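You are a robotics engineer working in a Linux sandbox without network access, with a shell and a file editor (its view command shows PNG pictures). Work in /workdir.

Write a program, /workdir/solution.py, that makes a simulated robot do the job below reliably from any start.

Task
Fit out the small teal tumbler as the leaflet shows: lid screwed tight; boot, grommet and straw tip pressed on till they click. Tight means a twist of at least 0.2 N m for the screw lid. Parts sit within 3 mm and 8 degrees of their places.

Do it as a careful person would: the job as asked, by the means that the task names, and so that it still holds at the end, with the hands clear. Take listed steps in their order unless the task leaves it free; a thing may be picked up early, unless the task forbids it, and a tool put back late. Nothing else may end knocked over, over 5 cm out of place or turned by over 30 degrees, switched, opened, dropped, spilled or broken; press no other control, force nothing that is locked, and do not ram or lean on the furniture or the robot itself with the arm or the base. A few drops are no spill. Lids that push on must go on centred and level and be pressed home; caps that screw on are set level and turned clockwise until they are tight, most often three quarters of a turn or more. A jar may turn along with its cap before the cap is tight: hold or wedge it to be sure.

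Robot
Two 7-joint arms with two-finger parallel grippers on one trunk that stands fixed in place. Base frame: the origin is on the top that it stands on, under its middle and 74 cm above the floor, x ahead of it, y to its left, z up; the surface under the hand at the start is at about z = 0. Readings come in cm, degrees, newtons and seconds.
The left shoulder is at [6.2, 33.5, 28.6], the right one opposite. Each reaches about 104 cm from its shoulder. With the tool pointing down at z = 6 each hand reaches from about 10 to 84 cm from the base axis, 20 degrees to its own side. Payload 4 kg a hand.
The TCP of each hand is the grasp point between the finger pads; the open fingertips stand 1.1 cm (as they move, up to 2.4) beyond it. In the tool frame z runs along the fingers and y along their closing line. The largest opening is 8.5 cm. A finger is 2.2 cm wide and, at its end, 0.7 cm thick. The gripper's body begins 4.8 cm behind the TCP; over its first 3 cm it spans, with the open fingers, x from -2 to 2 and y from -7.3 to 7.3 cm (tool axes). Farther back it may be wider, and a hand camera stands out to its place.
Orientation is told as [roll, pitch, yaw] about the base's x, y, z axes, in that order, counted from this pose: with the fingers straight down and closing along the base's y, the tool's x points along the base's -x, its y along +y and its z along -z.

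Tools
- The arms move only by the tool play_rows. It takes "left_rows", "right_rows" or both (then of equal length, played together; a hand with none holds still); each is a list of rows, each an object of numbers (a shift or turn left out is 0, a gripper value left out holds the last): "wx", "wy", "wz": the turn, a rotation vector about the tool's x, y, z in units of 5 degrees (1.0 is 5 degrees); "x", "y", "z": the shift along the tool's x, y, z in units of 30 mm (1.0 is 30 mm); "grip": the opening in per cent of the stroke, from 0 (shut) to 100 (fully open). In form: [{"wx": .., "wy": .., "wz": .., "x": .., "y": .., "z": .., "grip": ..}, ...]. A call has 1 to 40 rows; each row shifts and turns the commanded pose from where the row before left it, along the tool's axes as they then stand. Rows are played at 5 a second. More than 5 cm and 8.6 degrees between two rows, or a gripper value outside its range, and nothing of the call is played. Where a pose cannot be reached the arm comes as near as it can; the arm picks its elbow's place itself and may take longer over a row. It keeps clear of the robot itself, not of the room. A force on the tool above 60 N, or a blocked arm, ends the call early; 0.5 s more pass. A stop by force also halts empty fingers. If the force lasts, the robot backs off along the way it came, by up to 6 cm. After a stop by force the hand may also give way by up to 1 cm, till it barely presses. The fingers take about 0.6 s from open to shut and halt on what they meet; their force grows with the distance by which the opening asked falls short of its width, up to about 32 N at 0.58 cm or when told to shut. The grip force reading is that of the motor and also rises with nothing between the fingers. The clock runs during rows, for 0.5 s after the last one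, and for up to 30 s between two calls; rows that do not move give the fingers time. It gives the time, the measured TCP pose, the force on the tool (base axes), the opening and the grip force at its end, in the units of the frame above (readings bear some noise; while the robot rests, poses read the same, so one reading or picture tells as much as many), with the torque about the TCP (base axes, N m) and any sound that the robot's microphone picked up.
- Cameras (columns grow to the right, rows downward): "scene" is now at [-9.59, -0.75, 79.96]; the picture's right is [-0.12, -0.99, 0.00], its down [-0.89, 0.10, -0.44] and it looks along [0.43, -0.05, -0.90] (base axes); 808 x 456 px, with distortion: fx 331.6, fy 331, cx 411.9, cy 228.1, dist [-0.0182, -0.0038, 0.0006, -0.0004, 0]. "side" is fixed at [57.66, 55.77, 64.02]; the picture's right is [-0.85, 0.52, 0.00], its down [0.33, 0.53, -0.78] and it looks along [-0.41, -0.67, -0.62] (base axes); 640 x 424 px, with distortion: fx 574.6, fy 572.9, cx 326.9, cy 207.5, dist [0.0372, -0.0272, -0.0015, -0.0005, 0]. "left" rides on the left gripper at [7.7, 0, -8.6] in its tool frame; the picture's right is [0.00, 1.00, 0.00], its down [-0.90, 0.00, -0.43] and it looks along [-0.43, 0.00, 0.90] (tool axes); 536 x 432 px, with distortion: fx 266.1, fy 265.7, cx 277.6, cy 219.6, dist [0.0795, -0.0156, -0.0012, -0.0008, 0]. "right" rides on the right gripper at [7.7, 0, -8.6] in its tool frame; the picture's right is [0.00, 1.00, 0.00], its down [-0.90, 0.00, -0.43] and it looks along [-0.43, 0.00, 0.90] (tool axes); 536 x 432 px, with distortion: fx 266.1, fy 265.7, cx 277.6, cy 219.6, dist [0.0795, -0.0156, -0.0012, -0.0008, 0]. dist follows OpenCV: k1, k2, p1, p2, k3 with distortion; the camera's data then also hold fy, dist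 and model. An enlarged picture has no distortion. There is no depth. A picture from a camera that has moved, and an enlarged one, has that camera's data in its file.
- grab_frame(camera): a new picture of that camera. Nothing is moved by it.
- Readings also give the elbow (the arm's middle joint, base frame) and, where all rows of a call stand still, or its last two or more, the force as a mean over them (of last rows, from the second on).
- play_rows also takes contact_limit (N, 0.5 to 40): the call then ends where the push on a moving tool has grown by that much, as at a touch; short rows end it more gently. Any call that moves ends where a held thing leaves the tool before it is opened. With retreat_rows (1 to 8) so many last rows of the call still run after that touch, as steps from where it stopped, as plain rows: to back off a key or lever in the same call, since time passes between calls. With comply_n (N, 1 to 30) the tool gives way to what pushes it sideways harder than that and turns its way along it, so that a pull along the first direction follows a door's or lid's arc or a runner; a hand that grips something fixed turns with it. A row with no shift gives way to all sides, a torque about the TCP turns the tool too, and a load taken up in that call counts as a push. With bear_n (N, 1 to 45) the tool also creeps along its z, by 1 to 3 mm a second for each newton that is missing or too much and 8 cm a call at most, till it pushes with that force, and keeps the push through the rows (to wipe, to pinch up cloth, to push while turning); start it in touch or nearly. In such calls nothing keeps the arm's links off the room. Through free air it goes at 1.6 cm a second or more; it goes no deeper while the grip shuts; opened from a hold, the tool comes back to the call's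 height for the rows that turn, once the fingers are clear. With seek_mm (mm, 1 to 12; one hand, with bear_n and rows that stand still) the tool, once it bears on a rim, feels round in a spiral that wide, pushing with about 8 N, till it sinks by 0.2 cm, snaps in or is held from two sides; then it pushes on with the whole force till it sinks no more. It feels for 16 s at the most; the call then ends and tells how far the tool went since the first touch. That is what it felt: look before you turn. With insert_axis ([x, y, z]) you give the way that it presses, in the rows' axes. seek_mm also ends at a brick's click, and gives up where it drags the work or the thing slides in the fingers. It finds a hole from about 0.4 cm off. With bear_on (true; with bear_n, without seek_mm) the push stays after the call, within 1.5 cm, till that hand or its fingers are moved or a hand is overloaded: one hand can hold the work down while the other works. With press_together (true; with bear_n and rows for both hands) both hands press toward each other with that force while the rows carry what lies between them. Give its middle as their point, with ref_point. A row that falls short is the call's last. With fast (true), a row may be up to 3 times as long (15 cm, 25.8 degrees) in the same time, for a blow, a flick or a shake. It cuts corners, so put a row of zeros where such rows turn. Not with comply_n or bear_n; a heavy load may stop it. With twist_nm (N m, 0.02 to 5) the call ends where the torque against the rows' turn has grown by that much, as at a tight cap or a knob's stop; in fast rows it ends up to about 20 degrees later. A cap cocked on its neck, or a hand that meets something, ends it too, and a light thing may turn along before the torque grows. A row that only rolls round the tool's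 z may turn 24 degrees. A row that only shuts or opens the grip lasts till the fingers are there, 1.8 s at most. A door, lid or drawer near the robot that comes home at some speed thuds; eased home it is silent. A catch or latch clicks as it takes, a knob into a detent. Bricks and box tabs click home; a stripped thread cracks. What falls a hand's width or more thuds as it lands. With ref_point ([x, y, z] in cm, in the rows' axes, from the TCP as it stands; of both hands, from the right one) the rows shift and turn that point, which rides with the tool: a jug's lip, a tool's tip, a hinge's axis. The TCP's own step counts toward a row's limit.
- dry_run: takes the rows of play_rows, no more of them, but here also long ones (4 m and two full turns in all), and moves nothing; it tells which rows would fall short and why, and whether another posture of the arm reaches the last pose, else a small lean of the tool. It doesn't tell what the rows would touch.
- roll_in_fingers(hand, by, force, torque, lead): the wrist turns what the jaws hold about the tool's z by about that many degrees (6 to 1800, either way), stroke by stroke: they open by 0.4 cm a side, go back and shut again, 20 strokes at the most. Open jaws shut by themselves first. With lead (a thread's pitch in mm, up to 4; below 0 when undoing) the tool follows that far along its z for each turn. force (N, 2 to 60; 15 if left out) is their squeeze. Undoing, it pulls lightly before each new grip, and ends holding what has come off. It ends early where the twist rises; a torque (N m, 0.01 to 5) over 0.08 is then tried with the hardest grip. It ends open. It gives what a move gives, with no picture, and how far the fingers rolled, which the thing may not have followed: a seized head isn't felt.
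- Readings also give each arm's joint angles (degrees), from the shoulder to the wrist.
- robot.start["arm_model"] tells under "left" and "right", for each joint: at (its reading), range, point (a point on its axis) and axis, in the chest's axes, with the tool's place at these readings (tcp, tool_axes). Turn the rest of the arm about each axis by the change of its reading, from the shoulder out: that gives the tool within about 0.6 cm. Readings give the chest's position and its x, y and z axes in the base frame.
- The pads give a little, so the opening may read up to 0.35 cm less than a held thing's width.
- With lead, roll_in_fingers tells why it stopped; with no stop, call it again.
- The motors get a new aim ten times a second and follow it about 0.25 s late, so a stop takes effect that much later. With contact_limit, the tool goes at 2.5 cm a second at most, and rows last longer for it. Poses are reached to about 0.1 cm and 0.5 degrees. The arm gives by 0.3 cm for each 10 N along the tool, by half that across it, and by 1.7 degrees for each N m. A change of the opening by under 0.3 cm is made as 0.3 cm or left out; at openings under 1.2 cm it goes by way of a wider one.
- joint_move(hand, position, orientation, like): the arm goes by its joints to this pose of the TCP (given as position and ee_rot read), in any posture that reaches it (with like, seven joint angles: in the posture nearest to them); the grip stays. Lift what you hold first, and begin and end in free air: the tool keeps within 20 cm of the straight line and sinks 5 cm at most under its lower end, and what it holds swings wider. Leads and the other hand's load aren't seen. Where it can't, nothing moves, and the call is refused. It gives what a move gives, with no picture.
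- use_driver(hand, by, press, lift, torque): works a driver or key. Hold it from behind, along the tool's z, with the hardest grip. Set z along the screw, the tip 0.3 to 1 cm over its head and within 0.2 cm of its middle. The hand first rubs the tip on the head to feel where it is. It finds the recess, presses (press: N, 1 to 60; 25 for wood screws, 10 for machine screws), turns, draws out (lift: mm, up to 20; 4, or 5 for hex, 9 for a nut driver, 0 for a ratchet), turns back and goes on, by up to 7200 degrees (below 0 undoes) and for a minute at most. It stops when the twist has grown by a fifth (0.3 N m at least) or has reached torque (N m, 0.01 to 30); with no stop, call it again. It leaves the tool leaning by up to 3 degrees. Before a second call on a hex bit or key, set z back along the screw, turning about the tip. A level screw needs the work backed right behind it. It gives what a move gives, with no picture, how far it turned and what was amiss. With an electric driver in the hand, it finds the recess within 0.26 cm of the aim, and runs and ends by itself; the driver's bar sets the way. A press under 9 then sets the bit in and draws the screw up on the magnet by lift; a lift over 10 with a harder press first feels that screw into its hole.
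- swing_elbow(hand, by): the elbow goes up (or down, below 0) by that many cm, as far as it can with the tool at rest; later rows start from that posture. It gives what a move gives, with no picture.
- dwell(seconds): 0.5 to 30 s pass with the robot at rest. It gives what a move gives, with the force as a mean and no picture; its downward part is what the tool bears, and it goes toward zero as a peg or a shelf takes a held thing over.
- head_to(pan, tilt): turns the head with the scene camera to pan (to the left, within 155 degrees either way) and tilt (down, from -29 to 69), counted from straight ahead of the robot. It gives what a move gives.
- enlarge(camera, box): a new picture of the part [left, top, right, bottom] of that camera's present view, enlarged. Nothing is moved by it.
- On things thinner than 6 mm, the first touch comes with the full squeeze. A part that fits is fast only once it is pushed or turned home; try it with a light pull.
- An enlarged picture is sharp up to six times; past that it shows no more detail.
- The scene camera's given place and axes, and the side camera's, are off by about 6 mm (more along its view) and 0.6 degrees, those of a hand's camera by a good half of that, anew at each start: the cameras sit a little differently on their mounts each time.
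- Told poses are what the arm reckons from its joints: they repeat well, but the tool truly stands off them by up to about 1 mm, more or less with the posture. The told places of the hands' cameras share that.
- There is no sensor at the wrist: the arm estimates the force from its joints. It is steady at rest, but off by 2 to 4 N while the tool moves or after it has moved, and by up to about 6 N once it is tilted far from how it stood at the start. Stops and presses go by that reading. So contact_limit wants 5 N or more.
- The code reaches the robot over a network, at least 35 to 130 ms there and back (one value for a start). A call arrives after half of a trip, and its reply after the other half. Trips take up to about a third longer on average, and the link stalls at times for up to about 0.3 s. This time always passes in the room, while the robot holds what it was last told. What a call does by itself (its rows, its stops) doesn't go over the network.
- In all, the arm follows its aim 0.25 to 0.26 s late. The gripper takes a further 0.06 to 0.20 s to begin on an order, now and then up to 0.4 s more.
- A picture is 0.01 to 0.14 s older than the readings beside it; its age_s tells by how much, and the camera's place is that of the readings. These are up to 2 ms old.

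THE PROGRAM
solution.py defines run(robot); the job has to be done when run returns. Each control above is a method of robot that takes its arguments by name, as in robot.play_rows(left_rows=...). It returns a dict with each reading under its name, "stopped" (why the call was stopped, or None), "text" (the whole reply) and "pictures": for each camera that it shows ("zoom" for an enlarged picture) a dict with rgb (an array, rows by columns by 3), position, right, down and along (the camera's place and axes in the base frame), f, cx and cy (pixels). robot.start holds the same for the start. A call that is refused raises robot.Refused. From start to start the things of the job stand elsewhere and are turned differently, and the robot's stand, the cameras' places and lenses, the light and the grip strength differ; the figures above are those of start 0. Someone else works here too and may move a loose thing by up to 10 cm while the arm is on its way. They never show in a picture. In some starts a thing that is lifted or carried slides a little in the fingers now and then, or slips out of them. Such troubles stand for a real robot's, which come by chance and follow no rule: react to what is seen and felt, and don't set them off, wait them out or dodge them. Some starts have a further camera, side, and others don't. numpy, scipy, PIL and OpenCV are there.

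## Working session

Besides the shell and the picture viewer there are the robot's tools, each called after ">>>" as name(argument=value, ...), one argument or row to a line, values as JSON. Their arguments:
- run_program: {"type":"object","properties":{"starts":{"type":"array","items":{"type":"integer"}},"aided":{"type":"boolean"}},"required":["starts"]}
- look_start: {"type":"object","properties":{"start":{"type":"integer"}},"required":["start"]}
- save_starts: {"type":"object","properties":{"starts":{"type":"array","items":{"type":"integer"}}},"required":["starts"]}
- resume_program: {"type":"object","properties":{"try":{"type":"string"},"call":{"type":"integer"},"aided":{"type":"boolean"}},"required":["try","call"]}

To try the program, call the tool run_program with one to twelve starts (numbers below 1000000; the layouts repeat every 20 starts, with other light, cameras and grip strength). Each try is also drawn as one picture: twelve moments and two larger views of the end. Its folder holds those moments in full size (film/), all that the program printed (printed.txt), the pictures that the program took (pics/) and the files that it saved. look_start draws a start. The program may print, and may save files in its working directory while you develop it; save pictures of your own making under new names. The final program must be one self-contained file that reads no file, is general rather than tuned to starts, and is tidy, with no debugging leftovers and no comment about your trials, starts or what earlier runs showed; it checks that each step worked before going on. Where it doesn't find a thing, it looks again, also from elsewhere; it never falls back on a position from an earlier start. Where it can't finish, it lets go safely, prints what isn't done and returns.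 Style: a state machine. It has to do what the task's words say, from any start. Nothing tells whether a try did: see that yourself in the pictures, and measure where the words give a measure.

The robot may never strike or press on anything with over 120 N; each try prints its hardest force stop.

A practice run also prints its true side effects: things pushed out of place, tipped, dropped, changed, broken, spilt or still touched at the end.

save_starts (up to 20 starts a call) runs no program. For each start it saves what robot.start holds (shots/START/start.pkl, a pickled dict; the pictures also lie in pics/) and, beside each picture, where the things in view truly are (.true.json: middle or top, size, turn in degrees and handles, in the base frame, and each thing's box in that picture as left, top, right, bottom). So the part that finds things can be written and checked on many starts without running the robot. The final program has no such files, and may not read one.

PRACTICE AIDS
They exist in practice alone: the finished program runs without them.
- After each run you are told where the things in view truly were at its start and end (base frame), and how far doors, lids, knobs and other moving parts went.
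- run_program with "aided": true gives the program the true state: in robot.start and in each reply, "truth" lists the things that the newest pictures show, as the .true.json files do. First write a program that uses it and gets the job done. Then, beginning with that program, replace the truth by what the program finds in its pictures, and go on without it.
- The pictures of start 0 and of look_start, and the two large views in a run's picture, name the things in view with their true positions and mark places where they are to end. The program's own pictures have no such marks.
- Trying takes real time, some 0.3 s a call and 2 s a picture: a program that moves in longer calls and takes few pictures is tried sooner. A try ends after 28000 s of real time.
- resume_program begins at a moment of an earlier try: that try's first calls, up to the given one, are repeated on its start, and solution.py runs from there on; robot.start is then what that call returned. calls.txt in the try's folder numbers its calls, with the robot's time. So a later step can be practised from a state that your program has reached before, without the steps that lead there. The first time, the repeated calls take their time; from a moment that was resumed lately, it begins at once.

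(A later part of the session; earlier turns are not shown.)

```bash
cd /workdir; ls; wc -l src/*; cat src/70_job.py
```

```text
__pycache__
build.sh
dev
mont.py
pics
runs
shots
show.sh
solution.py
src
start0
w
    24 src/00_head.py
    90 src/10_geometry.py
   107 src/20_kinematics.py
   184 src/30_shapes.py
   219 src/40_vision.py
   192 src/42_things.py
   119 src/44_find.py
   320 src/46_room.py
   350 src/50_arm.py
   294 src/60_plans.py
   624 src/70_job.py
  2523 total
# --------------------------------------------------------------------------- the job

State = enum.Enum('State', 'PREPARE SURVEY SEARCH NEXT INSPECT SWEEP PICK HAND_OVER LINE_UP '
                           'INSERT PRESS STRAIGHTEN RUN_DOWN TIGHTEN CHECK STRIP LAY_DOWN RECOVER FINISH GIVE_UP END')
HEAD_PANS = (0, 0, 12, -12)
SEARCH_SPOTS = [(x, y, 0) for x in (18, 38) for y in (-32, -16, 0, 16, 32)]       # y from between the boards
PATIENCE = 12               # troubles with one part before the job is given up
LID_START = 0.45            # how far above its place the lid sits on the thread's start
PECKS = [(0, 0), (.14, 0), (-.14, 0), (0, .14), (0, -.14)]      # tried in turn where a part catches
TWISTS = (0.3, 0.45)        # N m, with a margin over the 0.2 that the lid needs


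class Job:
    """The state machine. Each state is a method that returns the next state."""

    def __init__(self, robot):
        self.link, self.room = Link(robot), Room()
        self.arms = [Arm(self.link, side, self.room) for side in SIDES]
        self.arms[0].other, self.arms[1].other = self.arms[::-1]
        self.state = State.PREPARE
        self.scene_error = np.eye(4)        # how the scene camera truly sits
        self.part = self.room.parts[0]      # the part in work ...
        self.arm = self.arms[0]             # ... and the arm that works on it
        self.place = np.eye(4)              # where the lined-up part is to go
        self.entry = 0.                     # how far above that it enters, and ...
        self.mouth = np.zeros(2)            # ... how far aside
        self.catches = self.pinches = 0
        self.stripping = False              # do parts have to come off, as the straw stands on its head?
        self.unsure = False                 # has one look shown a fault that a second has to confirm?
        self.clicks = 0                     # clicks heard before this part came near its place
        self.tight = False
        self.doubts = []                    # the ways of taking the part that have been tried

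    def run(self):
        while self.state is not State.END:
            for arm in self.arms:
                arm.whim = min(self.part.troubles, 4.)
            try:
                self.state = getattr(self, self.state.name.lower())()
            except SETBACKS as trouble:
                self.complain(trouble)
                self.state = State.RECOVER
            if self.part.troubles > PATIENCE and self.state not in (State.FINISH, State.END):
                self.state = State.GIVE_UP
        left = [part.name for part in self.room.parts if not part.fitted]
        print('Not done: ' + ', '.join(left) if left else 'The tumbler is fitted out.')

    def complain(self, trouble):
        print(f'{self.part.name}: {trouble}')
        self.part.troubles += 1

    # ---- getting to know the table

    def prepare(self):
        for arm in self.arms:
            arm.rest()
        for arm in self.arms:
            arm.calibrate()
        return State.SURVEY

    def survey(self):
        """Finds what is missing with the scene camera."""
        room = self.room
        for arm in self.arms:
            arm.rest()
        self.link.call('head_to', pan=HEAD_PANS[self.part.troubles % len(HEAD_PANS)], tilt=64)
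        scene = Camera(self.link, 'scene')
        scene.error = self.scene_error
        whole = scene.look(scene.first_place, [(10, 55, 0), (10, -55, 0), (80, 0, 32)], 6.)
        known = room.fixtures_stand(whole)
        if not known:
            room.find_boards(whole)
        boards = sorted(room.boards, key=lambda board: -board.pose[1, 3])
        close = [arm.look(around(board.middle(), 15.)) for arm, board in zip(self.arms, boards)]
        if not known:
            for board, view in zip(boards, close):
                room.measure_board(board, view)
            room.complete(whole)
        scene.error = self.scene_error = inv(scene.first_place) @ whole.camera
        half = np.array([(10, 21, 2), (29, -9, 2), (29, 51, 2), (43, 21, 19)])
        views = [scene.look(scene.first_place, half * (1, sign, 1), 6.) for sign in SIDES.values()]
        boot = room.named['boot']
        if room.fitted() and not room.find_cup(views):
            if room.stack() != [boot]:
                raise Trouble('the tumbler is not seen standing')
            boot.fitted = False
        if room.stack() == [boot]:
            boot.fitted = self.boot_is_ready(slack=1.5)
        taken = room.stack() + [arm.part for arm in self.arms] + [part for part in room.mistakes if part.pose is None]
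        room.survey(views, close, [part for part in room.parts if part not in taken])
        return State.NEXT

    def lost(self):
        """The parts that have to be found now: the one in work, and tall ones that an arm might hit."""
        held = [arm.part for arm in self.arms]
        return [part for part in self.room.parts
                if part.pose is None and part not in held and (part is self.part or part.top > 10)]

    def search(self):
        """Looks for a lost part from above, all over the table, with the hand cameras."""
        room, part = self.room, self.lost()[0]
        spots = list(SEARCH_SPOTS + room.middle() * (0, 1, 0)) + [part.foot] * part.foot.any().item()
        for spot in sorted(spots, key=lambda spot: norm(spot - part.foot)):
            arm = self.look_down(spot, (21., 25., 30.))
            fit = room.look_for(part, arm.look(around(spot, 14.)))
            if fit and fit.merit > 0.45:
                room.note(part, room.settled(part, fit))
                return State.NEXT
        room.mistakes.clear()
        if part is self.part:
            self.suspect_on_cup()
        raise Trouble(f'the {part.name} is nowhere to be seen')

    def suspect_on_cup(self):
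        """Has the part in work looked for on the tumbler, where it may have dropped."""
        if self.room.fitted():
            self.place, self.entry = socket(self.room, self.part)
            self.part.pose, self.room.placed = self.place.copy(), self.part

    def look_down(self, point, heights, part=None):
        arm, joints, tool = plan_look(self.room, self.arms, point, heights, part)
        arm.other.rest()
        arm.travel(joints, tool)
        arm.grip(STROKE)
        return arm

    def next(self):
        left = [part for part in self.room.parts if not part.fitted]
        if not left:
            return State.FINISH
        if left[0] is not self.part:
            self.part, self.doubts = left[0], []
            self.catches = self.pinches = 0
        laden = [arm for arm in self.arms if arm.part]
        if laden:
            self.arm = arm = laden[0]
            return State.LINE_UP if arm.part is self.part and arm.misses < 2 and not self.stripping else State.LAY_DOWN
        if self.stripping:
            return State.STRIP
        if self.room.placed:
            return State.CHECK
        return State.SEARCH if self.lost() else State.INSPECT

    def inspect(self):
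        """Measures from above how the part lies."""
        room, part = self.room, self.part
        middle = part.middle()
        self.arm = arm = self.look_down(np.r_[middle[:2], part.heights(part.pose).max()], (7.5, 11., 16.), part)
        wide = arm.look(around(middle, part.radius + 7))
        room.review(wide, middle, [part])
        for reach in (2. + part.radius / 2, 13.):
            fit = room.look_for(part, wide, (middle, reach), count=8)
            if fit and fit.merit > 0.3 and part.radius < 2.5:
                spot = part.middle(fit.pose)
                fit = room.look_for(part, arm.look(around(spot, 3.), 6.), (spot, 2.), count=10)
            if fit and fit.merit > 0.42:
                break
        else:
            room.mistakes.setdefault(part, []).append(middle)
            part.pose = None
            raise Trouble('it is not where it was seen')
        room.note(part, room.settled(part, fit))
        part.mark(part.pose)
        if norm(part.middle() - middle) > 3:
            self.complain('it lies elsewhere')
            return State.INSPECT
        if part.name == 'boot' and self.boot_is_ready():
            part.pose, part.fitted = upright(part.pose, 0.), True
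            return State.NEXT
        return State.PICK

    def boot_is_ready(self, slack=0.5):
        """Does the boot stand on the table, with room to work all round?"""
        boot = self.room.named['boot']
        x, y, z = spot = boot.pose[:3, 3]
        if between(boot.pose[:3, 2], UP) > 5 or abs(z) > 0.5:
            return False
        here, best = self.room.crowding(np.array([spot, socket(self.room, boot)[0][:3, 3]]), 3., [boot])
        return 15 < x < 42 and abs(y) < 31 and here < best + slack

    # ---- taking a part

    def pick(self):
        room, part = self.room, self.part
        way = plan_pick(room, self.arms, part, self.doubts)
        if way is None:
            self.complain('no hand can take it where it lies')
            return State.CHECK if room.placed else State.SWEEP
        self.doubts.append(way)
        self.arm = arm = way.arm
        arm.other.rest()
        arm.grip(way.grasp.opening)
        arm.travel(way.joints, way.start)
        view = arm.look(around(carry(way.pose, part.hull), 1.))
        for slack in [at_rest(way.pose, .3)] * (not room.placed) + [(.3, .3, .3, 3., 3., 3.)]:
            fit = refit(part, way.pose, [view], slack, room.screens([part]), 2000, 0.3)
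            if fit.merit > 0.4:
                break
        else:
            raise Trouble('it has moved')
        tool = fit.pose @ way.grip
        part.pose = fit.pose
        arm.move(tool @ shift(z=-norm(way.start[:3, 3] - tool[:3, 3])))
        arm.move(tool, step=0.5, contact_limit=7)
        arm.take(part, way.grasp, inv(arm.pose) @ fit.pose)
        lift = (self.entry + 3) * UP if room.placed else self.way_out(arm)
        part.pose = room.placed = None
        arm.move(shift(*lift) @ arm.aim, step=0.5, contact_limit=15)
        if not arm.holds():
            raise Trouble('it slipped out of the fingers')
        return State.NEXT if way.fits or self.stripping else State.HAND_OVER

    def sweep(self):
        """Pushes the part to a freer place with shut fingertips."""
        arm, joints, (above, behind, _, end, _) = plan_sweep(self.room, self.arms, self.part)
        arm.other.rest()
        arm.grip(0)
        arm.travel(joints, above)
        if not arm.feel(behind, 0.3):
            arm.feel(end, 0.4)
            self.part.pose = shift(*(arm.pose - behind)[:2, 3]) @ self.part.pose
            self.part.mark(self.part.pose)
        arm.glide(shift(z=3.) @ arm.aim)
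        return State.INSPECT

    def way_out(self, arm):
        """The lift that keeps the part and the hand farthest from their neighbours."""
        lifts = np.concatenate([[4 * UP], spin(np.tile([1.5, 4.], (8, 1)), np.arange(8) * np.pi / 4)])
        if arm.part.in_holder():
            return lifts[0]
        steps = shift(*np.moveaxis(lifts[:, None] * np.array([.3, .6, 1.])[:, None], -1, 0))
        gaps = gap_to_solids(place_balls(steps @ arm.pose, arm.tool_balls()), self.room.solids([arm.part]))
        return lifts[np.argmax(np.minimum(gaps, 1.).mean(1) + 0.1 * (lifts[:, 0] ** 2 + lifts[:, 1] ** 2 == 0))]

    def hand_over(self):
        """The other hand takes the part by its top."""
        giver, taker, part = self.arm, self.arm.other, self.part
        giver.see_hold(giver.look(giver.load_points()))
        plan = plan_meeting(self.room, giver, 5.)
        if plan is None:
            return State.LAY_DOWN
        giver.travel(plan.joints[giver], plan.poses[giver])
        taker.grip(plan.way.grasp.opening)
        taker.travel(plan.joints[taker], plan.poses[taker])
        if not giver.holds():
            raise Trouble('it slipped out of the fingers')
        giver.see_hold(taker.look(giver.load_points()), (.25, .25, .25))
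        pose = giver.pose @ giver.hold @ plan.way.flip
        taker.move(pose @ plan.way.grip @ shift(z=-3))
        taker.move(pose @ plan.way.grip, step=0.5, contact_limit=8)
        taker.take(part, plan.way.grasp, inv(taker.pose) @ pose)
        self.arm = taker
        giver.let_go()
        giver.back_off(6)
        return State.LINE_UP

    # ---- putting it on

    def line_up(self):
        """Brings the part over its place, and corrects for what the camera shows."""
        room, arm, part = self.room, self.arm, self.part
        arm.other.rest()
        self.place, self.entry = socket(room, part)
        hover, joints, cost = plan_place(room, arm, part, arm.grasp, arm.hold, self.place, self.entry)
        if not np.isfinite(cost) or between(arm.hold[:3, 2], -UP) > 40:
            return State.HAND_OVER
        self.place = self.place @ turn('z', azimuth((hover @ arm.hold)[:3, 0]))
        self.clicks = self.link.clicks
        arm.travel(joints, hover)
        self.mouth = np.zeros(2)
        near = HOVER if part.name in ('lid', 'daisy') else 1.2      # from closer by, these would hide their place
        for first, gap in ((True, HOVER), (False, near)):
            arm.move(self.tool_over(self.entry + gap))
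            if not arm.holds():
                raise Trouble('it slipped out of the fingers')
            mouth = around(self.place[:3, 3] + (self.entry - 0.5) * UP, 3.8)
            whole = first or part.top < 5
            view = arm.look(np.r_[mouth, arm.load_points()] if whole else mouth, 5.)
            if whole:
                arm.see_hold(view)
            if room.fitted():
                self.see_place(view, arm.load(), 0.6 if first else 0.15)
        return State.INSERT

    def tool_over(self, height):
        """The tool's pose that holds the part level at that height over its place."""
        hold = self.arm.hold
        aside = self.mouth * np.clip(height - self.entry + 2, 0, 1)
        return shift(*aside, height) @ self.place @ inv(levelled(hold, hold[:3, 3], 1.5))

    def see_cup(self, view, screens, slack):
        """Corrects the tumbler's place by a hand camera's view."""
        self.room.move_cup(self.room.cup_shift(view, screens, slack))
        self.place[:2, 3] = self.room.named['boot'].pose[:2, 3]

    def see_lean(self, view, parts, screens):
        """Measures how the straw, with the tip if that is among the parts, leans. Tells whether it is there."""
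        axes = shift(*self.room.named['grommet'].middle())
        fit = Fit(figures(parts), np.eye(4), [view], axes,
                  (.02, .02, .01, 3., 3., 0.), screens + self.room.screens(parts)).search().polish()
        for part in parts if fit.score > 0.5 else ():
            part.pose = fit.pose @ part.pose
        return fit.score > 0.3 or fit.shown < 0.2

    def see_place(self, view, screens, slack):
        self.see_cup(view, screens, slack)
        straw = self.room.named['straw']
        if straw.fitted:
            if not self.see_lean(view, [straw], screens):
                raise Trouble('the straw is not where it was')
            self.mouth = carry(straw.pose, straw.top * UP[None])[0, :2] - self.place[:2, 3]

    def height(self):
        """How far the held part is above its place."""
        return (self.arm.pose @ self.arm.hold)[2, 3] - self.place[2, 3]

    def clicked(self):
        return self.link.clicks > self.clicks

    def insert(self):
        """Lowers the part till it bears, and presses a push fit home."""
        arm, part = self.arm, self.part
        first_touch = LID_START if part.name == 'lid' else 0.5 if part.click is not None else 0.
        peck = shift(*arm.aim[:2, :2] @ PECKS[self.catches % len(PECKS)])
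        aside = peck @ arm.poise(peck @ self.tool_over(self.entry + 0.4 + part.slant / 20), arm.hold[:3, 3])
        if part.slant:
            self.hook_over(aside)
        for height, step in ((self.entry - 1., 0.2), (first_touch + 0.7, 0.5), (-0.5, 0.2)):
            if not 0 <= height < 0.6 and height < self.height() and arm.feel(aside @ self.tool_over(height), step):
                break
        if not arm.holds():
            raise Trouble('it slipped out of the fingers')
        if self.height() < first_touch + 0.35 and part.click is not None:
            self.push(arm, 27.)
        if not self.clicked() and self.height() > (first_touch + 0.35 if part.click is None else 0.3):
            self.catches += 1
            self.complain('it catches on the way in')
            arm.glide(aside @ self.tool_over(self.entry + 2), step=1.)
            return State.LINE_UP if self.catches % len(PECKS) else State.LAY_DOWN
        part.pose = shift(*self.mouth * (part.name == 'tip'), first_touch * (not self.clicked())) @ self.place
        self.room.placed = part if part.name != 'boot' else None
        arm.let_go(30.)
        arm.glide(shift(z=max(4., self.entry + 2) if part.top < 10 else 4.) @ arm.aim, step=1.)
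        if self.room.placed:
            return State.CHECK
        part.troubles += 1          # the boot is moved about only so often
        return State.INSPECT

    def hook_over(self, aside):
        """Brings a ring down over the neck with one side low, so that it cannot catch on the rim."""
        for height, ahead in ((0.8, 0.25), (0.05, 0.25), (0., -0.12), (-0.55, -0.12)):
            tool = aside @ self.tool_over(self.entry + height)
            ring = frame((tool @ self.arm.hold)[:3, 3], UP, tool[:3, 0])
            if self.arm.feel(ring @ shift(ahead) @ turn('y', self.part.slant) @ inv(ring) @ tool, 0.25):
                return

    def push(self, arm, most):
        """Presses down in small steps till the click comes."""
        for _ in range(24):
            if self.clicked() or arm.reading('force')[2] > most:
                break
            arm.glide(shift(z=-0.12) @ arm.aim)

    def press(self):
        """Presses a push fit home with the fingertips on its top."""
        part = self.part
        opening = max(0., 2 * part.click - PAD_THICKNESS)
        tools = shift(*part.pose[:3, 3]) @ shift(z=part.top + fingertip(opening)) @ turn('z', SPINS) @ HANG
        runs = shift(z=[2., -1.]) @ tools[:, None]
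        solids = self.room.solids(self.room.stack())
        arm, index, joints = best_arm(self.arms, runs, 0 * SPINS, solids, 'press it', travel=1 / 50)
        self.arm = arm
        arm.other.rest()
        arm.grip(opening)
        arm.travel(joints, runs[index, 0])
        arm.glide(runs[index, 1], step=0.2, contact_limit=6)
        self.push(arm, 36.)
        home = arm.pose[2, 3] < self.place[2, 3] + part.top + fingertip(opening) + 0.2
        arm.move(runs[index, 0])
        if not self.clicked():
            self.stripping = home and part.name == 'tip'
            raise Trouble('it does not click')
        part.pose = shift(*part.pose[:2, 3], self.place[2, 3])
        return State.CHECK

    def check(self):
        """Looks whether the part sits as it should."""
        room, part = self.room, self.part
        top = max(part.heights(part.pose).max(), self.place[2, 3] + self.entry)
        self.arm = arm = self.look_down(np.r_[part.pose[:2, 3], top], (5., 8., 12.), part)
        view = arm.look(around(np.r_[part.pose[:2, 3], top - 2], 7. if part.name == 'handle' else 4.5))
        self.see_cup(view, part.figure(), 0.4)
        stem = {'straw': [part], 'tip': [room.named['straw'], part]}.get(part.name)
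        if stem:
            self.see_lean(view, stem, [])
        if part.name in ('straw', 'daisy'):
            self.see_handle()
        if not (self.clicked() and part.click is not None):
            pose = room.look_on_cup(part, view)
            fault = 'it is not seen in its place' if pose is None else self.fault(pose)
            self.unsure = bool(fault) and not self.unsure
            if fault:
                self.complain(fault)
            if self.unsure:
                return State.CHECK
            part.pose = pose
            if pose is None:
                room.placed = None
                return State.SURVEY
            if fault:
                return State.PICK
        if part.click is not None and not self.clicked():
            return State.PRESS
        if part.name == 'lid' and not self.tight:
            return State.RUN_DOWN if part.pose[2, 3] > self.place[2, 3] + 0.2 else State.TIGHTEN
        part.pose = shift(z=self.place[2, 3] - part.pose[2, 3]) @ part.pose
        if not stem:
            part.pose = upright(shift(*self.place[:3, 3] - part.pose[:3, 3]) @ part.pose, self.place[2, 3])
        elif self.pinches < 3 and between(stem[0].pose[:3, 2], UP) > (2.2 if self.pinches or part is stem[0] else 0):
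            return State.STRAIGHTEN
        part.fitted, room.placed = True, None
        return State.NEXT

    def fault(self, pose):
        """What is wrong, if anything, with the part sitting on the tumbler in that pose."""
        part, offset = self.part, pose[:3, 3] - self.place[:3, 3]
        home = self.tight if part.name == 'lid' else part.click is None
        play = {'straw': 2., 'daisy': 0.45, 'tip': 0.7}.get(part.name, 0.28)      # the straw may still lean
        if between(pose[:3, 2], UP) > 7.5:
            return 'it sits askew'
        if offset[2] > (min(play, 0.45) if home else 0.8):
            return 'it sits too high'
        if norm(offset[:2]) > play:
            return 'it sits off centre'
        if part.name == 'daisy' and abs(wrap(azimuth((inv(self.room.named['handle'].pose) @ pose)[:3, 0]), 60)) > 5:
            return 'no petal points along the handle'
        return None

    def straighten(self):
        """Stands the straw upright by two pinches, crosswise and centred on the tumbler's axis."""
        room, part = self.room, self.part
        self.pinches += 1
        height = (17.9 if part.name == 'tip' else 15.6) + fingertip(1.)
        tools = shift(*self.place[:2, 3], height) @ turn('z', SPINS) @ HANG
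        runs = tools[:, None] @ np.array([shift(z=-5.), np.eye(4), turn('z', 90)])
        solids = room.solids(room.stack())
        arm, index, joints = best_arm(self.arms, runs, 0 * SPINS, solids, 'stand the straw upright', travel=1 / 50)
        self.arm = arm
        arm.other.rest()
        arm.grip(4.)
        arm.travel(joints, runs[index, 0])
        seen = []
        for tool in runs[index, 1:]:
            arm.move(shift(z=0.6) @ tool, step=1.)
            self.see_cup(arm.look(around(room.named['grommet'].middle(), 4.)), part.figure(), 0.15)
            seen.append(complex(*self.place[:2, 3]))
        axis = (seen[1] + 1j * seen[0]) / (1 + 1j)      # the camera's error has turned with the hand
        for tool in runs[index, :0:-1]:
            tool[:2, 3] = axis.real, axis.imag
            arm.poise(tool, 1.5 * UP)
            arm.grip(0)
            arm.grip(4.)
        arm.back_off(5)
        for piece in (room.named['straw'], part):
            piece.pose = shift(*self.place[:2, 3], self.place[2, 3] + piece.seat - part.seat)
        return State.CHECK

    # ---- the lid

    def run_down(self):
        """Screws the lid down; the tumbler turns along at the end."""
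        for _ in range(2):
            self.turn_lid(STROKE_ANGLE)
        self.see_handle()
        return State.TIGHTEN

    def turn_lid(self, sweep):
        """Turns the lid clockwise in one stroke of the wrist, bearing on it."""
        lid = self.part
        arm, joints, start = plan_turn(self.room, self.arms, sweep)
        self.arm = arm
        arm.other.rest()
        arm.grip(lid.grasps[0].opening)
        arm.travel(joints, start)
        self.onto_lid(arm)
        arm.take(lid, lid.grasps[0], inv(arm.pose) @ lid.pose)
        arm.play([{'wz': 2.}] * int(sweep / 10), bear_n=8)
        arm.aim = arm.pose
        lid.pose = shift(z=max(-LID_START / 2, self.place[2, 3] - lid.pose[2, 3])) @ lid.pose
        arm.let_go()
        arm.back_off(3.5)

    def onto_lid(self, arm):
        """Looks at the lid from just above it and comes down round it."""
        lid = self.part
        fit = refit(lid, lid.pose, [arm.look(around(lid.middle(), 4.))], (.4, .4, .05, .5, .5, 0.), tries=2000)
        if fit.merit < 0.35:
            raise Trouble('the tumbler is not where it was')
        self.room.move_cup(shift(*fit.step[:2]))
        goal = arm.aim @ shift(z=3.5)
        goal[:2, 3] = lid.pose[:2, 3]
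        arm.move(goal @ shift(z=-2.5))
        arm.move(goal, step=0.5, contact_limit=7)

    def see_handle(self):
        """Finds where the handle points, as it may have turned."""
        room, handle = self.room, self.room.named['handle']
        top = max(part.heights(part.pose).max() for part in room.stack())
        for _ in range(3):
            arm = self.look_down(np.r_[handle.pose[:2, 3], top], (5., 8., 12.), handle)
            view = arm.look(around(handle.pose[:3, 3] - 2 * UP, 7.5))
            aside = room.cup_shift(view, self.part.figure(), 0.4)
            pose = aim_bow(handle, aside @ handle.pose, view, room.screens([handle]))
            if pose is not None:
                handle.pose = shift(*handle.pose[:3, 3]) @ turn('z', azimuth(pose[:3, 0]))
                return
            handle.pose = handle.pose @ turn('z', 120)
        raise Trouble('the handle is not in sight')

    def tighten(self):
        """One hand steadies the tumbler while the other twists the lid tight."""
        room, lid, sweep = self.room, self.part, 48.
        plan = plan_tightening(room, self.arms, sweep)
        if plan is None:
            self.complain('the handle is in the way of a steadying hand')
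            self.turn_lid(70.)
            self.see_handle()
            return State.TIGHTEN
        holder, turner = plan.holder, plan.holder.other
        turner.rest()
        holder.grip(7.8)
        holder.travel(plan.clasp_joints, plan.clasp[0])
        turner.grip(lid.grasps[0].opening)
        turner.travel(plan.twist_joints, plan.twist[0])
        before = lid.pose[:3, 3]
        self.onto_lid(turner)
        clasp = shift(*lid.pose[:3, 3] - before) @ plan.clasp
        holder.move(clasp[0])
        holder.move(clasp[-1], step=0.5, contact_limit=8)
        if abs(holder.grip(0) - 5.7) > 0.5:
            raise Trouble('the steadying hand missed the tumbler')
        start = turner.aim
        for _ in range(12):
            turner.take(lid, lid.grasps[0], inv(turner.pose) @ lid.pose)
            self.tight = bool(turner.play([{'wz': 0.4}] * int(sweep / 2 - 6), twist_nm=TWISTS[0])['stopped'])
            if self.tight:
                turner.play([{'wz': 0.4}] * 6, twist_nm=TWISTS[1])
            turner.aim = turner.pose
            turner.let_go()
            if self.tight:
                break
            turner.move(start)
        holder.grip(7.8)
        holder.back_off(7)
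        turner.back_off(4)
        turner.rest()
        holder.rest()
        if not self.tight:
            raise Trouble('it does not get tight')
        lid.pose = shift(*lid.pose[:2, 3], self.place[2, 3])
        return State.CHECK

    # ---- when something has gone wrong

    def strip(self):
        """Takes the topmost part off again: the tip clicks on one end of the straw only."""
        self.part = part = self.room.placed = self.room.stack()[-1]
        part.fitted = False
        self.place, self.entry = socket(self.room, part)
        if part.name == 'straw':
            part.pose, self.stripping = part.pose @ part.flip, False
        return State.PICK

    def lay_down(self):
        self.part.troubles += 1
        self.put_down(self.arm)
        return State.NEXT

    def put_down(self, arm):
        """Puts the held part down at a free place."""
        arm.other.rest()
        joints, (above, down) = plan_lay(self.room, arm)
        arm.travel(joints, above)
        arm.feel(down, 0.25)
        arm.part.pose = arm.pose @ arm.hold
        arm.part.mark(arm.part.pose)
        arm.let_go()
        arm.back_off(5)

    def recover(self):
        """Frees the hands, so that the table can be looked at afresh."""
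        room = self.room
        for arm in self.arms:
            arm.aim = arm.pose
            if arm.part and not room.placed and not arm.squeeze():
                arm.part.pose = None
                arm.part.mark(arm.pose @ arm.hold)
                if room.fitted() and norm(arm.part.foot[:2] - room.named['boot'].pose[:2, 3]) < 2.5:
                    self.suspect_on_cup()
            if room.placed or not (arm.part and arm.holds()):
                arm.part = None
                arm.grip(max(arm.opening + 1.8, 3.))
        for arm in sorted(self.arms, key=lambda arm: arm.part is not None):
            arm.retreat()
        return State.SURVEY if all(arm.camera for arm in self.arms) else State.PREPARE

    def give_up(self):
        """Puts down whatever the hands hold."""
        for arm in self.arms * 3:
            with contextlib.suppress(*SETBACKS):
                self.recover()
                if arm.part:
                    self.put_down(arm)
        return State.FINISH

    def finish(self):
        for arm in self.arms * 2:
            with contextlib.suppress(*SETBACKS):
                arm.rest()
        return State.END


def run(robot):
    Job(robot).run()
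```

```bash
cd /workdir; cat src/00_head.py src/46_room.py
```

```text
"""Fits out the teal tumbler as its leaflet shows."""
import contextlib
import copy
import enum
import functools
import itertools
import warnings
from types import SimpleNamespace

import cv2
import numpy as np
from numpy.linalg import inv, norm
from scipy.sparse.csgraph import dijkstra
from scipy.spatial import cKDTree
from scipy.spatial.transform import Rotation


class Trouble(Exception):
    """A step went wrong and has to be begun anew."""


SETBACKS = (Trouble, ValueError)        # the latter where a search or a plan has nothing to choose from


# --------------------------------------------------------------------------- what is where

ROUGH = (.5, .5, .3, 8., 8., 8.)        # slack of a fit after a search, ...
LEVEL = (.4, .4, .3, .4, .4, 8.)        # ... and of one whose thing lies level


class Room:
    """All that the robot knows of the table."""

    def __init__(self):
        self.parts = make_parts()
        self.named = {part.name: part for part in self.parts}
        self.boards, self.post, self.leaflet = make_fixtures()
        self.fixtures = self.boards + [self.post, self.leaflet]
        self.holders = {}               # pegs and rails, by the part that was seen on them
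        self.mistakes = {}              # by the part: places where a closer look showed nothing
        self.placed = None              # a part on the tumbler that is not yet found to sit right

    def known(self, but=()):
        return [thing for thing in self.fixtures + self.parts if thing.pose is not None and thing not in but]

    def fitted(self):
        return [part for part in self.parts if part.fitted]

    def stack(self):
        return [part for part in self.parts if part.fitted or part is self.placed]

    def solids(self, but=()):
        bounds = [Solid(shift(0, 72, 50), (100, 10, 50)), Solid(shift(76, 0, 50), (10, 100, 50))]
        if self.leaflet.pose is None:
            bounds.append(Solid(shift(z=9), (100, 100, 9)))
        holders = [solid for part, solid in self.holders.items()
                   if part not in but or part.pose is None or not over(part.middle(), solid)]
        return bounds + holders + [solid for thing in self.known(but) for solid in thing.solids()]

    def screens(self, but=()):
        return figures(thing for thing in self.known(but) if thing is not self.leaflet)

    @staticmethod
    def trunk(side=None):
        """The robot's own stand, head post and shoulders, without the shoulder on that side."""
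        return ([Solid(shift(-1, 0, 6), (9, 3, 6)), rod(5, 0, 6),
                 rod(2.5, 0, 72).moved(shift(z=11) @ turn('y', -11))]
                + [rod(6, 0, 35, 6, 33 * sign) for name, sign in SIDES.items() if name != side])

    def off_boards(self, points):
        """How far the points lie outside the boards, seen from above; below 0 over one."""
        flat = [Solid(board.pose, (*board.shell[0].half[:2], 999)) for board in self.boards]
        return np.min([solid.distance(points) for solid in flat], 0)

    def middle(self):
        return np.mean([board.pose[:3, 3] for board in self.boards], 0)

    def in_work_area(self, points):
        """Which points lie round the boards, and not under the leaflet."""
        sheet = (points - self.leaflet.pose[:3, 3]) @ self.leaflet.pose[:3, :3]
        hidden = (sheet[:, 0] > -1.5) & (np.abs(sheet[:, 1]) < 25)
        return (points[:, 0] > 5) & (points[:, 0] < 53) & (np.abs(points[:, 1] - self.middle()[1]) < 43) & ~hidden

    # ---- the furniture

    def fixtures_stand(self, view):
        """Is the furniture known, and does the scene camera show the boards where they were?"""
        if any(thing.pose is None for thing in self.fixtures):
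            return False
        self.register(view, (.6, .6, 0, 0, 0, .3))
        return all(refit(board, board.pose, [view], (.5, .5, .1, .3, .3, 1.5), self.screens([board])).score > 0.4
                   for board in self.boards)

    def find_boards(self, view):
        """Looks for the boards and the post in a view of the whole table."""
        def clear_of_boards(points, pose):
            taken = [board.pose[:2, 3] for board in self.boards if board.pose is not None]
            return in_range(points, pose) & np.all([norm(points[:, :2] - at, axis=1) > 16 for at in taken], 0)

        for thing in self.fixtures:
            thing.pose = None
        for board in self.boards:
            self._place(board, view, list(board.attitudes(board.rests, 8.)), clear_of_boards, 0.3)
        self._place_post(view)
        poses = sorted((board.pose for board in self.boards), key=lambda pose: norm((pose - self.post.pose)[:2, 3]))
        for board, pose in zip(self.boards, poses):         # the wider one bears the post
            board.pose = refit(board, pose, [view], (.6, .6, 0, 0, 0, 1.5)).pose

    def measure_board(self, board, view):
        """Corrects a board's place by the view of a hand camera, which is truer than the scene camera."""
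        fit = refit(board, board.pose, [view], (1.5, 1.5, 0, 0, 0, 1.5), self.post.figure(), 3000)
        if fit.score < 0.3:
            raise Trouble('a board is not where it was seen')
        board.pose = fit.pose

    def complete(self, view):
        """Corrects the scene camera's place by the measured boards, and finds the other furniture."""
        self.post.pose = None
        self.register(view, (1.1, 1.1, 1.2, .4, .4, .4))
        self._place_post(view)
        self._place(self.leaflet, view, turn('z', np.arange(-36., 37., 6.)), in_range, 0.4)

    def _place_post(self, view):
        self._place(self.post, view, [shift(z=BOARD_TOP)], lambda points, pose: self.off_boards(points) < 0, 0.15)

    def _place(self, thing, view, poses, allowed, least):
        fits = find(thing, [view], poses, allowed, [(1., 1., .1, .3, .3, 5.)], count=3)
        if not fits or fits[0].merit < least:
            raise Trouble(f'the {thing.name} is not in sight')
        thing.pose = upright(fits[0].pose, poses[0][2, 3])

    def register(self, view, slack):
        """Corrects the scene camera's place by the things whose places are known."""
        fit = Fit(self.screens(), np.eye(4), [view], shift(*self.middle()), slack).search().polish()
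        view.camera = inv(fit.pose) @ view.camera

    def review(self, view, centre, but):
        """Corrects the places of the things around a point by a hand camera's view."""
        for thing in self.known(but + self.stack()):
            if min(solid.distance(centre) for solid in thing.solids()) < 12:
                fit = refit(thing, thing.pose, [view], (.9, .9, .02, .1, .1, 1.5), self.screens([thing]))
                if fit.score > 0.55 and fit.shown > 0.2:
                    change = fit.pose @ inv(thing.pose)
                    thing.pose = fit.pose
                    if thing in self.holders:
                        self.holders[thing] = self.holders[thing].moved(change)

    def crowding(self, points, radius, but):
        """How unfit places on the table are for a thing that needs that much room; 0 is good."""
        gaps = [solid.distance(points + height * UP) - wanted for solid in self.solids(but) + self.trunk()
                for height, wanted in ((1.5, radius), (8., radius + 4))]
        gaps += [norm(points - part.middle(), axis=-1) - radius - 8 for part in self.known(but + self.fixtures)
                 if part.heights(part.pose).min() < 0.6]
        return np.maximum(0, -np.min(gaps, 0))

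    def free_spot(self, radius, but, near=(26., 0.)):
        """The place on the table, near the given one, with most room for a thing."""
        points = np.array([(x, y, 0.) for x in range(17, 42) for y in range(-30, 31)])
        return points[np.argmin(self.crowding(points, radius, but) + norm(points[:, :2] - near, axis=1) / 15)]

    # ---- the tumbler with what is on it

    def cup(self, parts):
        """The parts up to the grommet as one thing."""
        parts = parts[1:2] + parts[:1] + parts[2:6]
        pose = shift(*self.named['boot'].pose[:3, 3])
        cup = Thing('tumbler', parts[0].colour, moved(figures(parts), inv(pose)), [],
                    period=360 if self.named['handle'] in parts else None)
        cup.pose = pose
        return cup

    def move_cup(self, change):
        for part in self.stack():
            part.pose = change @ part.pose

    def cup_shift(self, view, screens, slack):
        """How far from its known place a hand camera shows the tumbler, going by its round parts."""
        round_parts = [part for part in self.fitted()[:6] if part.period is None]
        cup = self.cup(round_parts)
        axes = shift(*cup.pose[:2, 3], min(cup.heights(cup.pose).max(), 14.))
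        screens = screens + figures(part for part in self.fitted() if part not in round_parts)
        for play, least in ((slack, 0.38), (1.5, 0.55)):
            fit = Fit(cup.bodies, cup.pose, [view], axes, (play, play, .01, .03, .03, 0.), screens).search().polish()
            if fit.score > least or fit.shown < 0.2 and play == slack:
                return shift(*fit.step[:2] * (fit.score > 0.45))
        raise Trouble('the tumbler is not where it was')

    def find_cup(self, views):
        """Looks for the tumbler anywhere in the views. Tells whether it is there."""
        cup = self.cup(self.stack())
        fits = find(cup, views, self.resting(cup, cup.rests),
                    lambda points, pose: self.may_lie(cup, points, pose) & self.in_work_area(points),
                    [LEVEL], self.screens(self.parts), count=6)
        if not fits or fits[0].merit < 0.3:
            return False
        level = BOARD_TOP * (self.off_boards(fits[0].pose[:3, 3]) < 0)
        self.move_cup(upright(fits[0].pose, level) @ inv(cup.pose))
        return True

    def look_on_cup(self, part, view):
        """The part's pose on the tumbler: where it is thought to be, or any way up on the top; else None."""
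        least = 0.57 if part.name in ('seal', 'lid') else 0.35      # these two resemble the bare neck
        screens = self.screens([part])
        close, loose = (refit(part, part.pose, [view], slack, screens, 2000, 0.25)
                        for slack in ((.03, .03, .3, .5, .5, 10.), (.4, .4, .4, 8., 8., 10.)))
        fit = loose if loose.merit > close.merit + 0.1 else close
        if fit.merit > least + 0.12:
            return fit.pose
        (x, y, base), straw = self.named['boot'].pose[:3, 3], self.named['straw']
        top = max(other.heights(other.pose).max() for other in self.fitted()[:6])
        poses = [shift(z=base + part.seat + 0.4) @ pose for pose in part.attitudes(lying(0, 20))]
        poses += [shift(z=top - 0.4 - part.heights(pose).min()) @ pose for pose in part.attitudes(part.rests)]
        if straw.fitted:            # it may be caught on the straw's end
            end = straw.heights(straw.pose).max()
            poses += [shift(z=end - part.middle(pose)[2]) @ pose for pose in part.attitudes(part.rests)]
        wide = find(part, [view], poses, lambda points, pose: norm(points[:, :2] - (x, y), axis=1) < 4,
                    [ROUGH], screens, count=8)
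        if wide and wide[0].merit > max(fit.merit + 0.15, 0.55):
            return wide[0].pose
        return fit.pose if fit.merit > least else None

    # ---- the loose parts

    def may_lie(self, thing, points, pose):
        """At which points the thing may be, at the height of that pose."""
        off = self.off_boards(points)
        return off < 1.5 if thing.heights(pose).min() > 0.1 else off > -1.5

    def resting(self, part, rests):
        """The part's poses, at the origin, on the table, on a board and in its holder."""
        perches = lying(0, 30)[:len(rests)] if part.stand else []
        poses = [shift(z=part.stand) @ pose for pose in part.attitudes(perches)]
        for pose in part.attitudes(rests):
            poses += [shift(z=level - part.heights(pose).min()) @ pose for level in (0, BOARD_TOP)]
        return poses

    def sightings(self, part, views, rests, near=None, count=6):
        """The fits of a loose part, best first; near limits the search to (point, distance)."""
        def allowed(shape, points, pose):
            free = self.may_lie(shape, points, pose)
            if near:
                return free & (norm(points[:, :2] - near[0][:2], axis=1) < near[1])
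            free &= self.in_work_area(points)
            cores = points - shape.middle(pose) + part.core(pose)
            for other in self.known(self.fixtures + [part]):
                if other.colour == part.colour:
                    free &= norm(cores - other.core(other.pose), axis=1) > min(part.radius, other.radius)
            for place in self.mistakes.get(part, ()):
                free &= norm(points[:, :2] - place[:2], axis=1) > 2
            return free

        def fits_of(shape, rests, slacks):
            return find(shape, views, self.resting(shape, rests), functools.partial(allowed, shape), slacks,
                        self.screens([part]), count)

        fits = fits_of(part, rests, [LEVEL, ROUGH])
        if part.name == 'handle' and len(rests) > 1 and not (fits and fits[0].merit > 0.6):
            ring = Thing('ring', part.colour, part.bodies[:1], part.shell[:1])      # it may lean at any slant
            for fit in fits_of(ring, lying(0, 20, 40, 60, 75, 90), [ROUGH])[:4]:
                for pose in (fit.pose, fit.pose @ shift(*2 * ring.centre) @ turn('x', 180)):
                    fits += bow_fits(part, pose, fit)
        return [fit for fit in sorted(fits, key=worth, reverse=True) if fit.merit > 0.62       # pegs resemble parts
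                or not any(over(part.middle(fit.pose), holder) for holder in self.holders.values())]

    def look_for(self, part, view, near=None, count=6):
        """The best fit of a loose part that may lie any way up, if there is one."""
        fits = self.sightings(part, [view], part.rests, near, count)
        if near and fits:
            unmoved = refit(part, shift(*near[0] - part.middle()) @ part.pose, [view], LEVEL, fits[0].screens)
            if unmoved.merit > fits[0].merit and unmoved.support > 0.8 * fits[0].support:
                fits = [unmoved]
        return with_bow(part, fits[0]) if fits else None

    def survey(self, wide, close, parts):
        """Looks for these parts: as they usually lie, in the wide views and then the close ones, then any way up.

        A part that does not show is taken to be hidden where it was last seen."""
        last_seen = {part: part.pose for part in parts}
        for part in parts:
            part.pose = None
        for views, count, least in ((wide, 1, 0.55), (close, 1, 0.55), (wide + close, None, 0.3)):
            for colour in dict.fromkeys(part.colour for part in parts):
                group = [part for part in parts if part.colour == colour and part.pose is None]
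                choices = [[(part, fit) for fit in self.sightings(part, views, part.rests[:count]) if fit.merit > least]
                           for part in group]
                for part, fit in allot(choices):
                    self.note(part, self.settled(part, with_bow(part, fit)))
        for part in parts:
            part.pose = last_seen[part] if part.pose is None else part.pose

    def settled(self, part, fit):
        """The pose, along the fit's line of sight, in which the part best rests on something."""
        middle = part.middle(fit.pose)
        pose, sight = levelled(fit.pose, middle, 6.), middle - fit.views[0].eye
        off, on_end = self.off_boards(middle), abs(pose[2, 2]) > 0.999
        levels = {BOARD_TOP: off < 1.5, 0.: off > -min(part.radius, 1.5)}
        if on_end and part.stand:
            levels = {**(levels if (0, 0) in part.rests else {}), part.stand: off < 0}
        choices = [(fit.merit - 0.08, fit.pose)]
        for level in (level for level, possible in levels.items() if possible):
            guess = shift(*sight * (level - part.heights(pose).min()) / sight[2]) @ pose
            rested = refit(part, guess, fit.views, at_rest(pose, .15), fit.screens, 500)
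            choices.append((rested.merit + 0.08 * (level == part.stand), rested.pose))
        return max(choices, key=lambda choice: choice[0])[1]

    def note(self, part, pose):
        """Keeps a loose part's pose, and the holder that it shows to be there."""
        if part.name == 'straw':        # its ends look alike
            pose = min(pose, pose @ part.flip, key=lambda pose: norm(pose[:3, 3] - part.foot))
        if part.period is None:
            pose = frame(pose[:3, 3], pose[:3, 2], (1e-3, 0, 1))
        part.pose = pose
        if part.in_holder() and BOARD_TOP < part.stand < 4:
            radius, rise = (2., 0.8) if part.name == 'seal' else (1., 1.2)
            self.holders[part] = rod(radius, 0, part.stand + rise, *pose[:2, 3])


def in_range(points, _):
    """Which points lie where furniture may stand."""
    return (points[:, 0] > 8) & (points[:, 0] < 80) & (np.abs(points[:, 1]) < 52)


def over(point, holder):
    return norm(point[:2] - holder.pose[:2, 3]) < 1.3


def levelled(pose, pivot, limit=4.):
    """The pose, set exactly on end or on its side if it nearly is."""
    error = wrap(between(pose[:3, 2], UP), 90.)
    correction = np.radians(error) * unit(np.cross(pose[:3, 2], UP)) * (abs(error) < limit)
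    return nudge(np.r_[pivot, correction]) @ shift(*-pivot) @ pose


def at_rest(pose, play):
    """The slack of a fit whose thing rests at the pose's height."""
    tilt = 0.03 if abs(wrap(between(pose[:3, 2], UP), 90.)) < 0.5 else 2.
    return play, play, 0.01, tilt, tilt, 2.


def upright(pose, height):
    """The level pose at that height that is nearest to the given one."""
    return shift(*pose[:2, 3], height) @ turn('z', azimuth(pose[:3, 0]))
```

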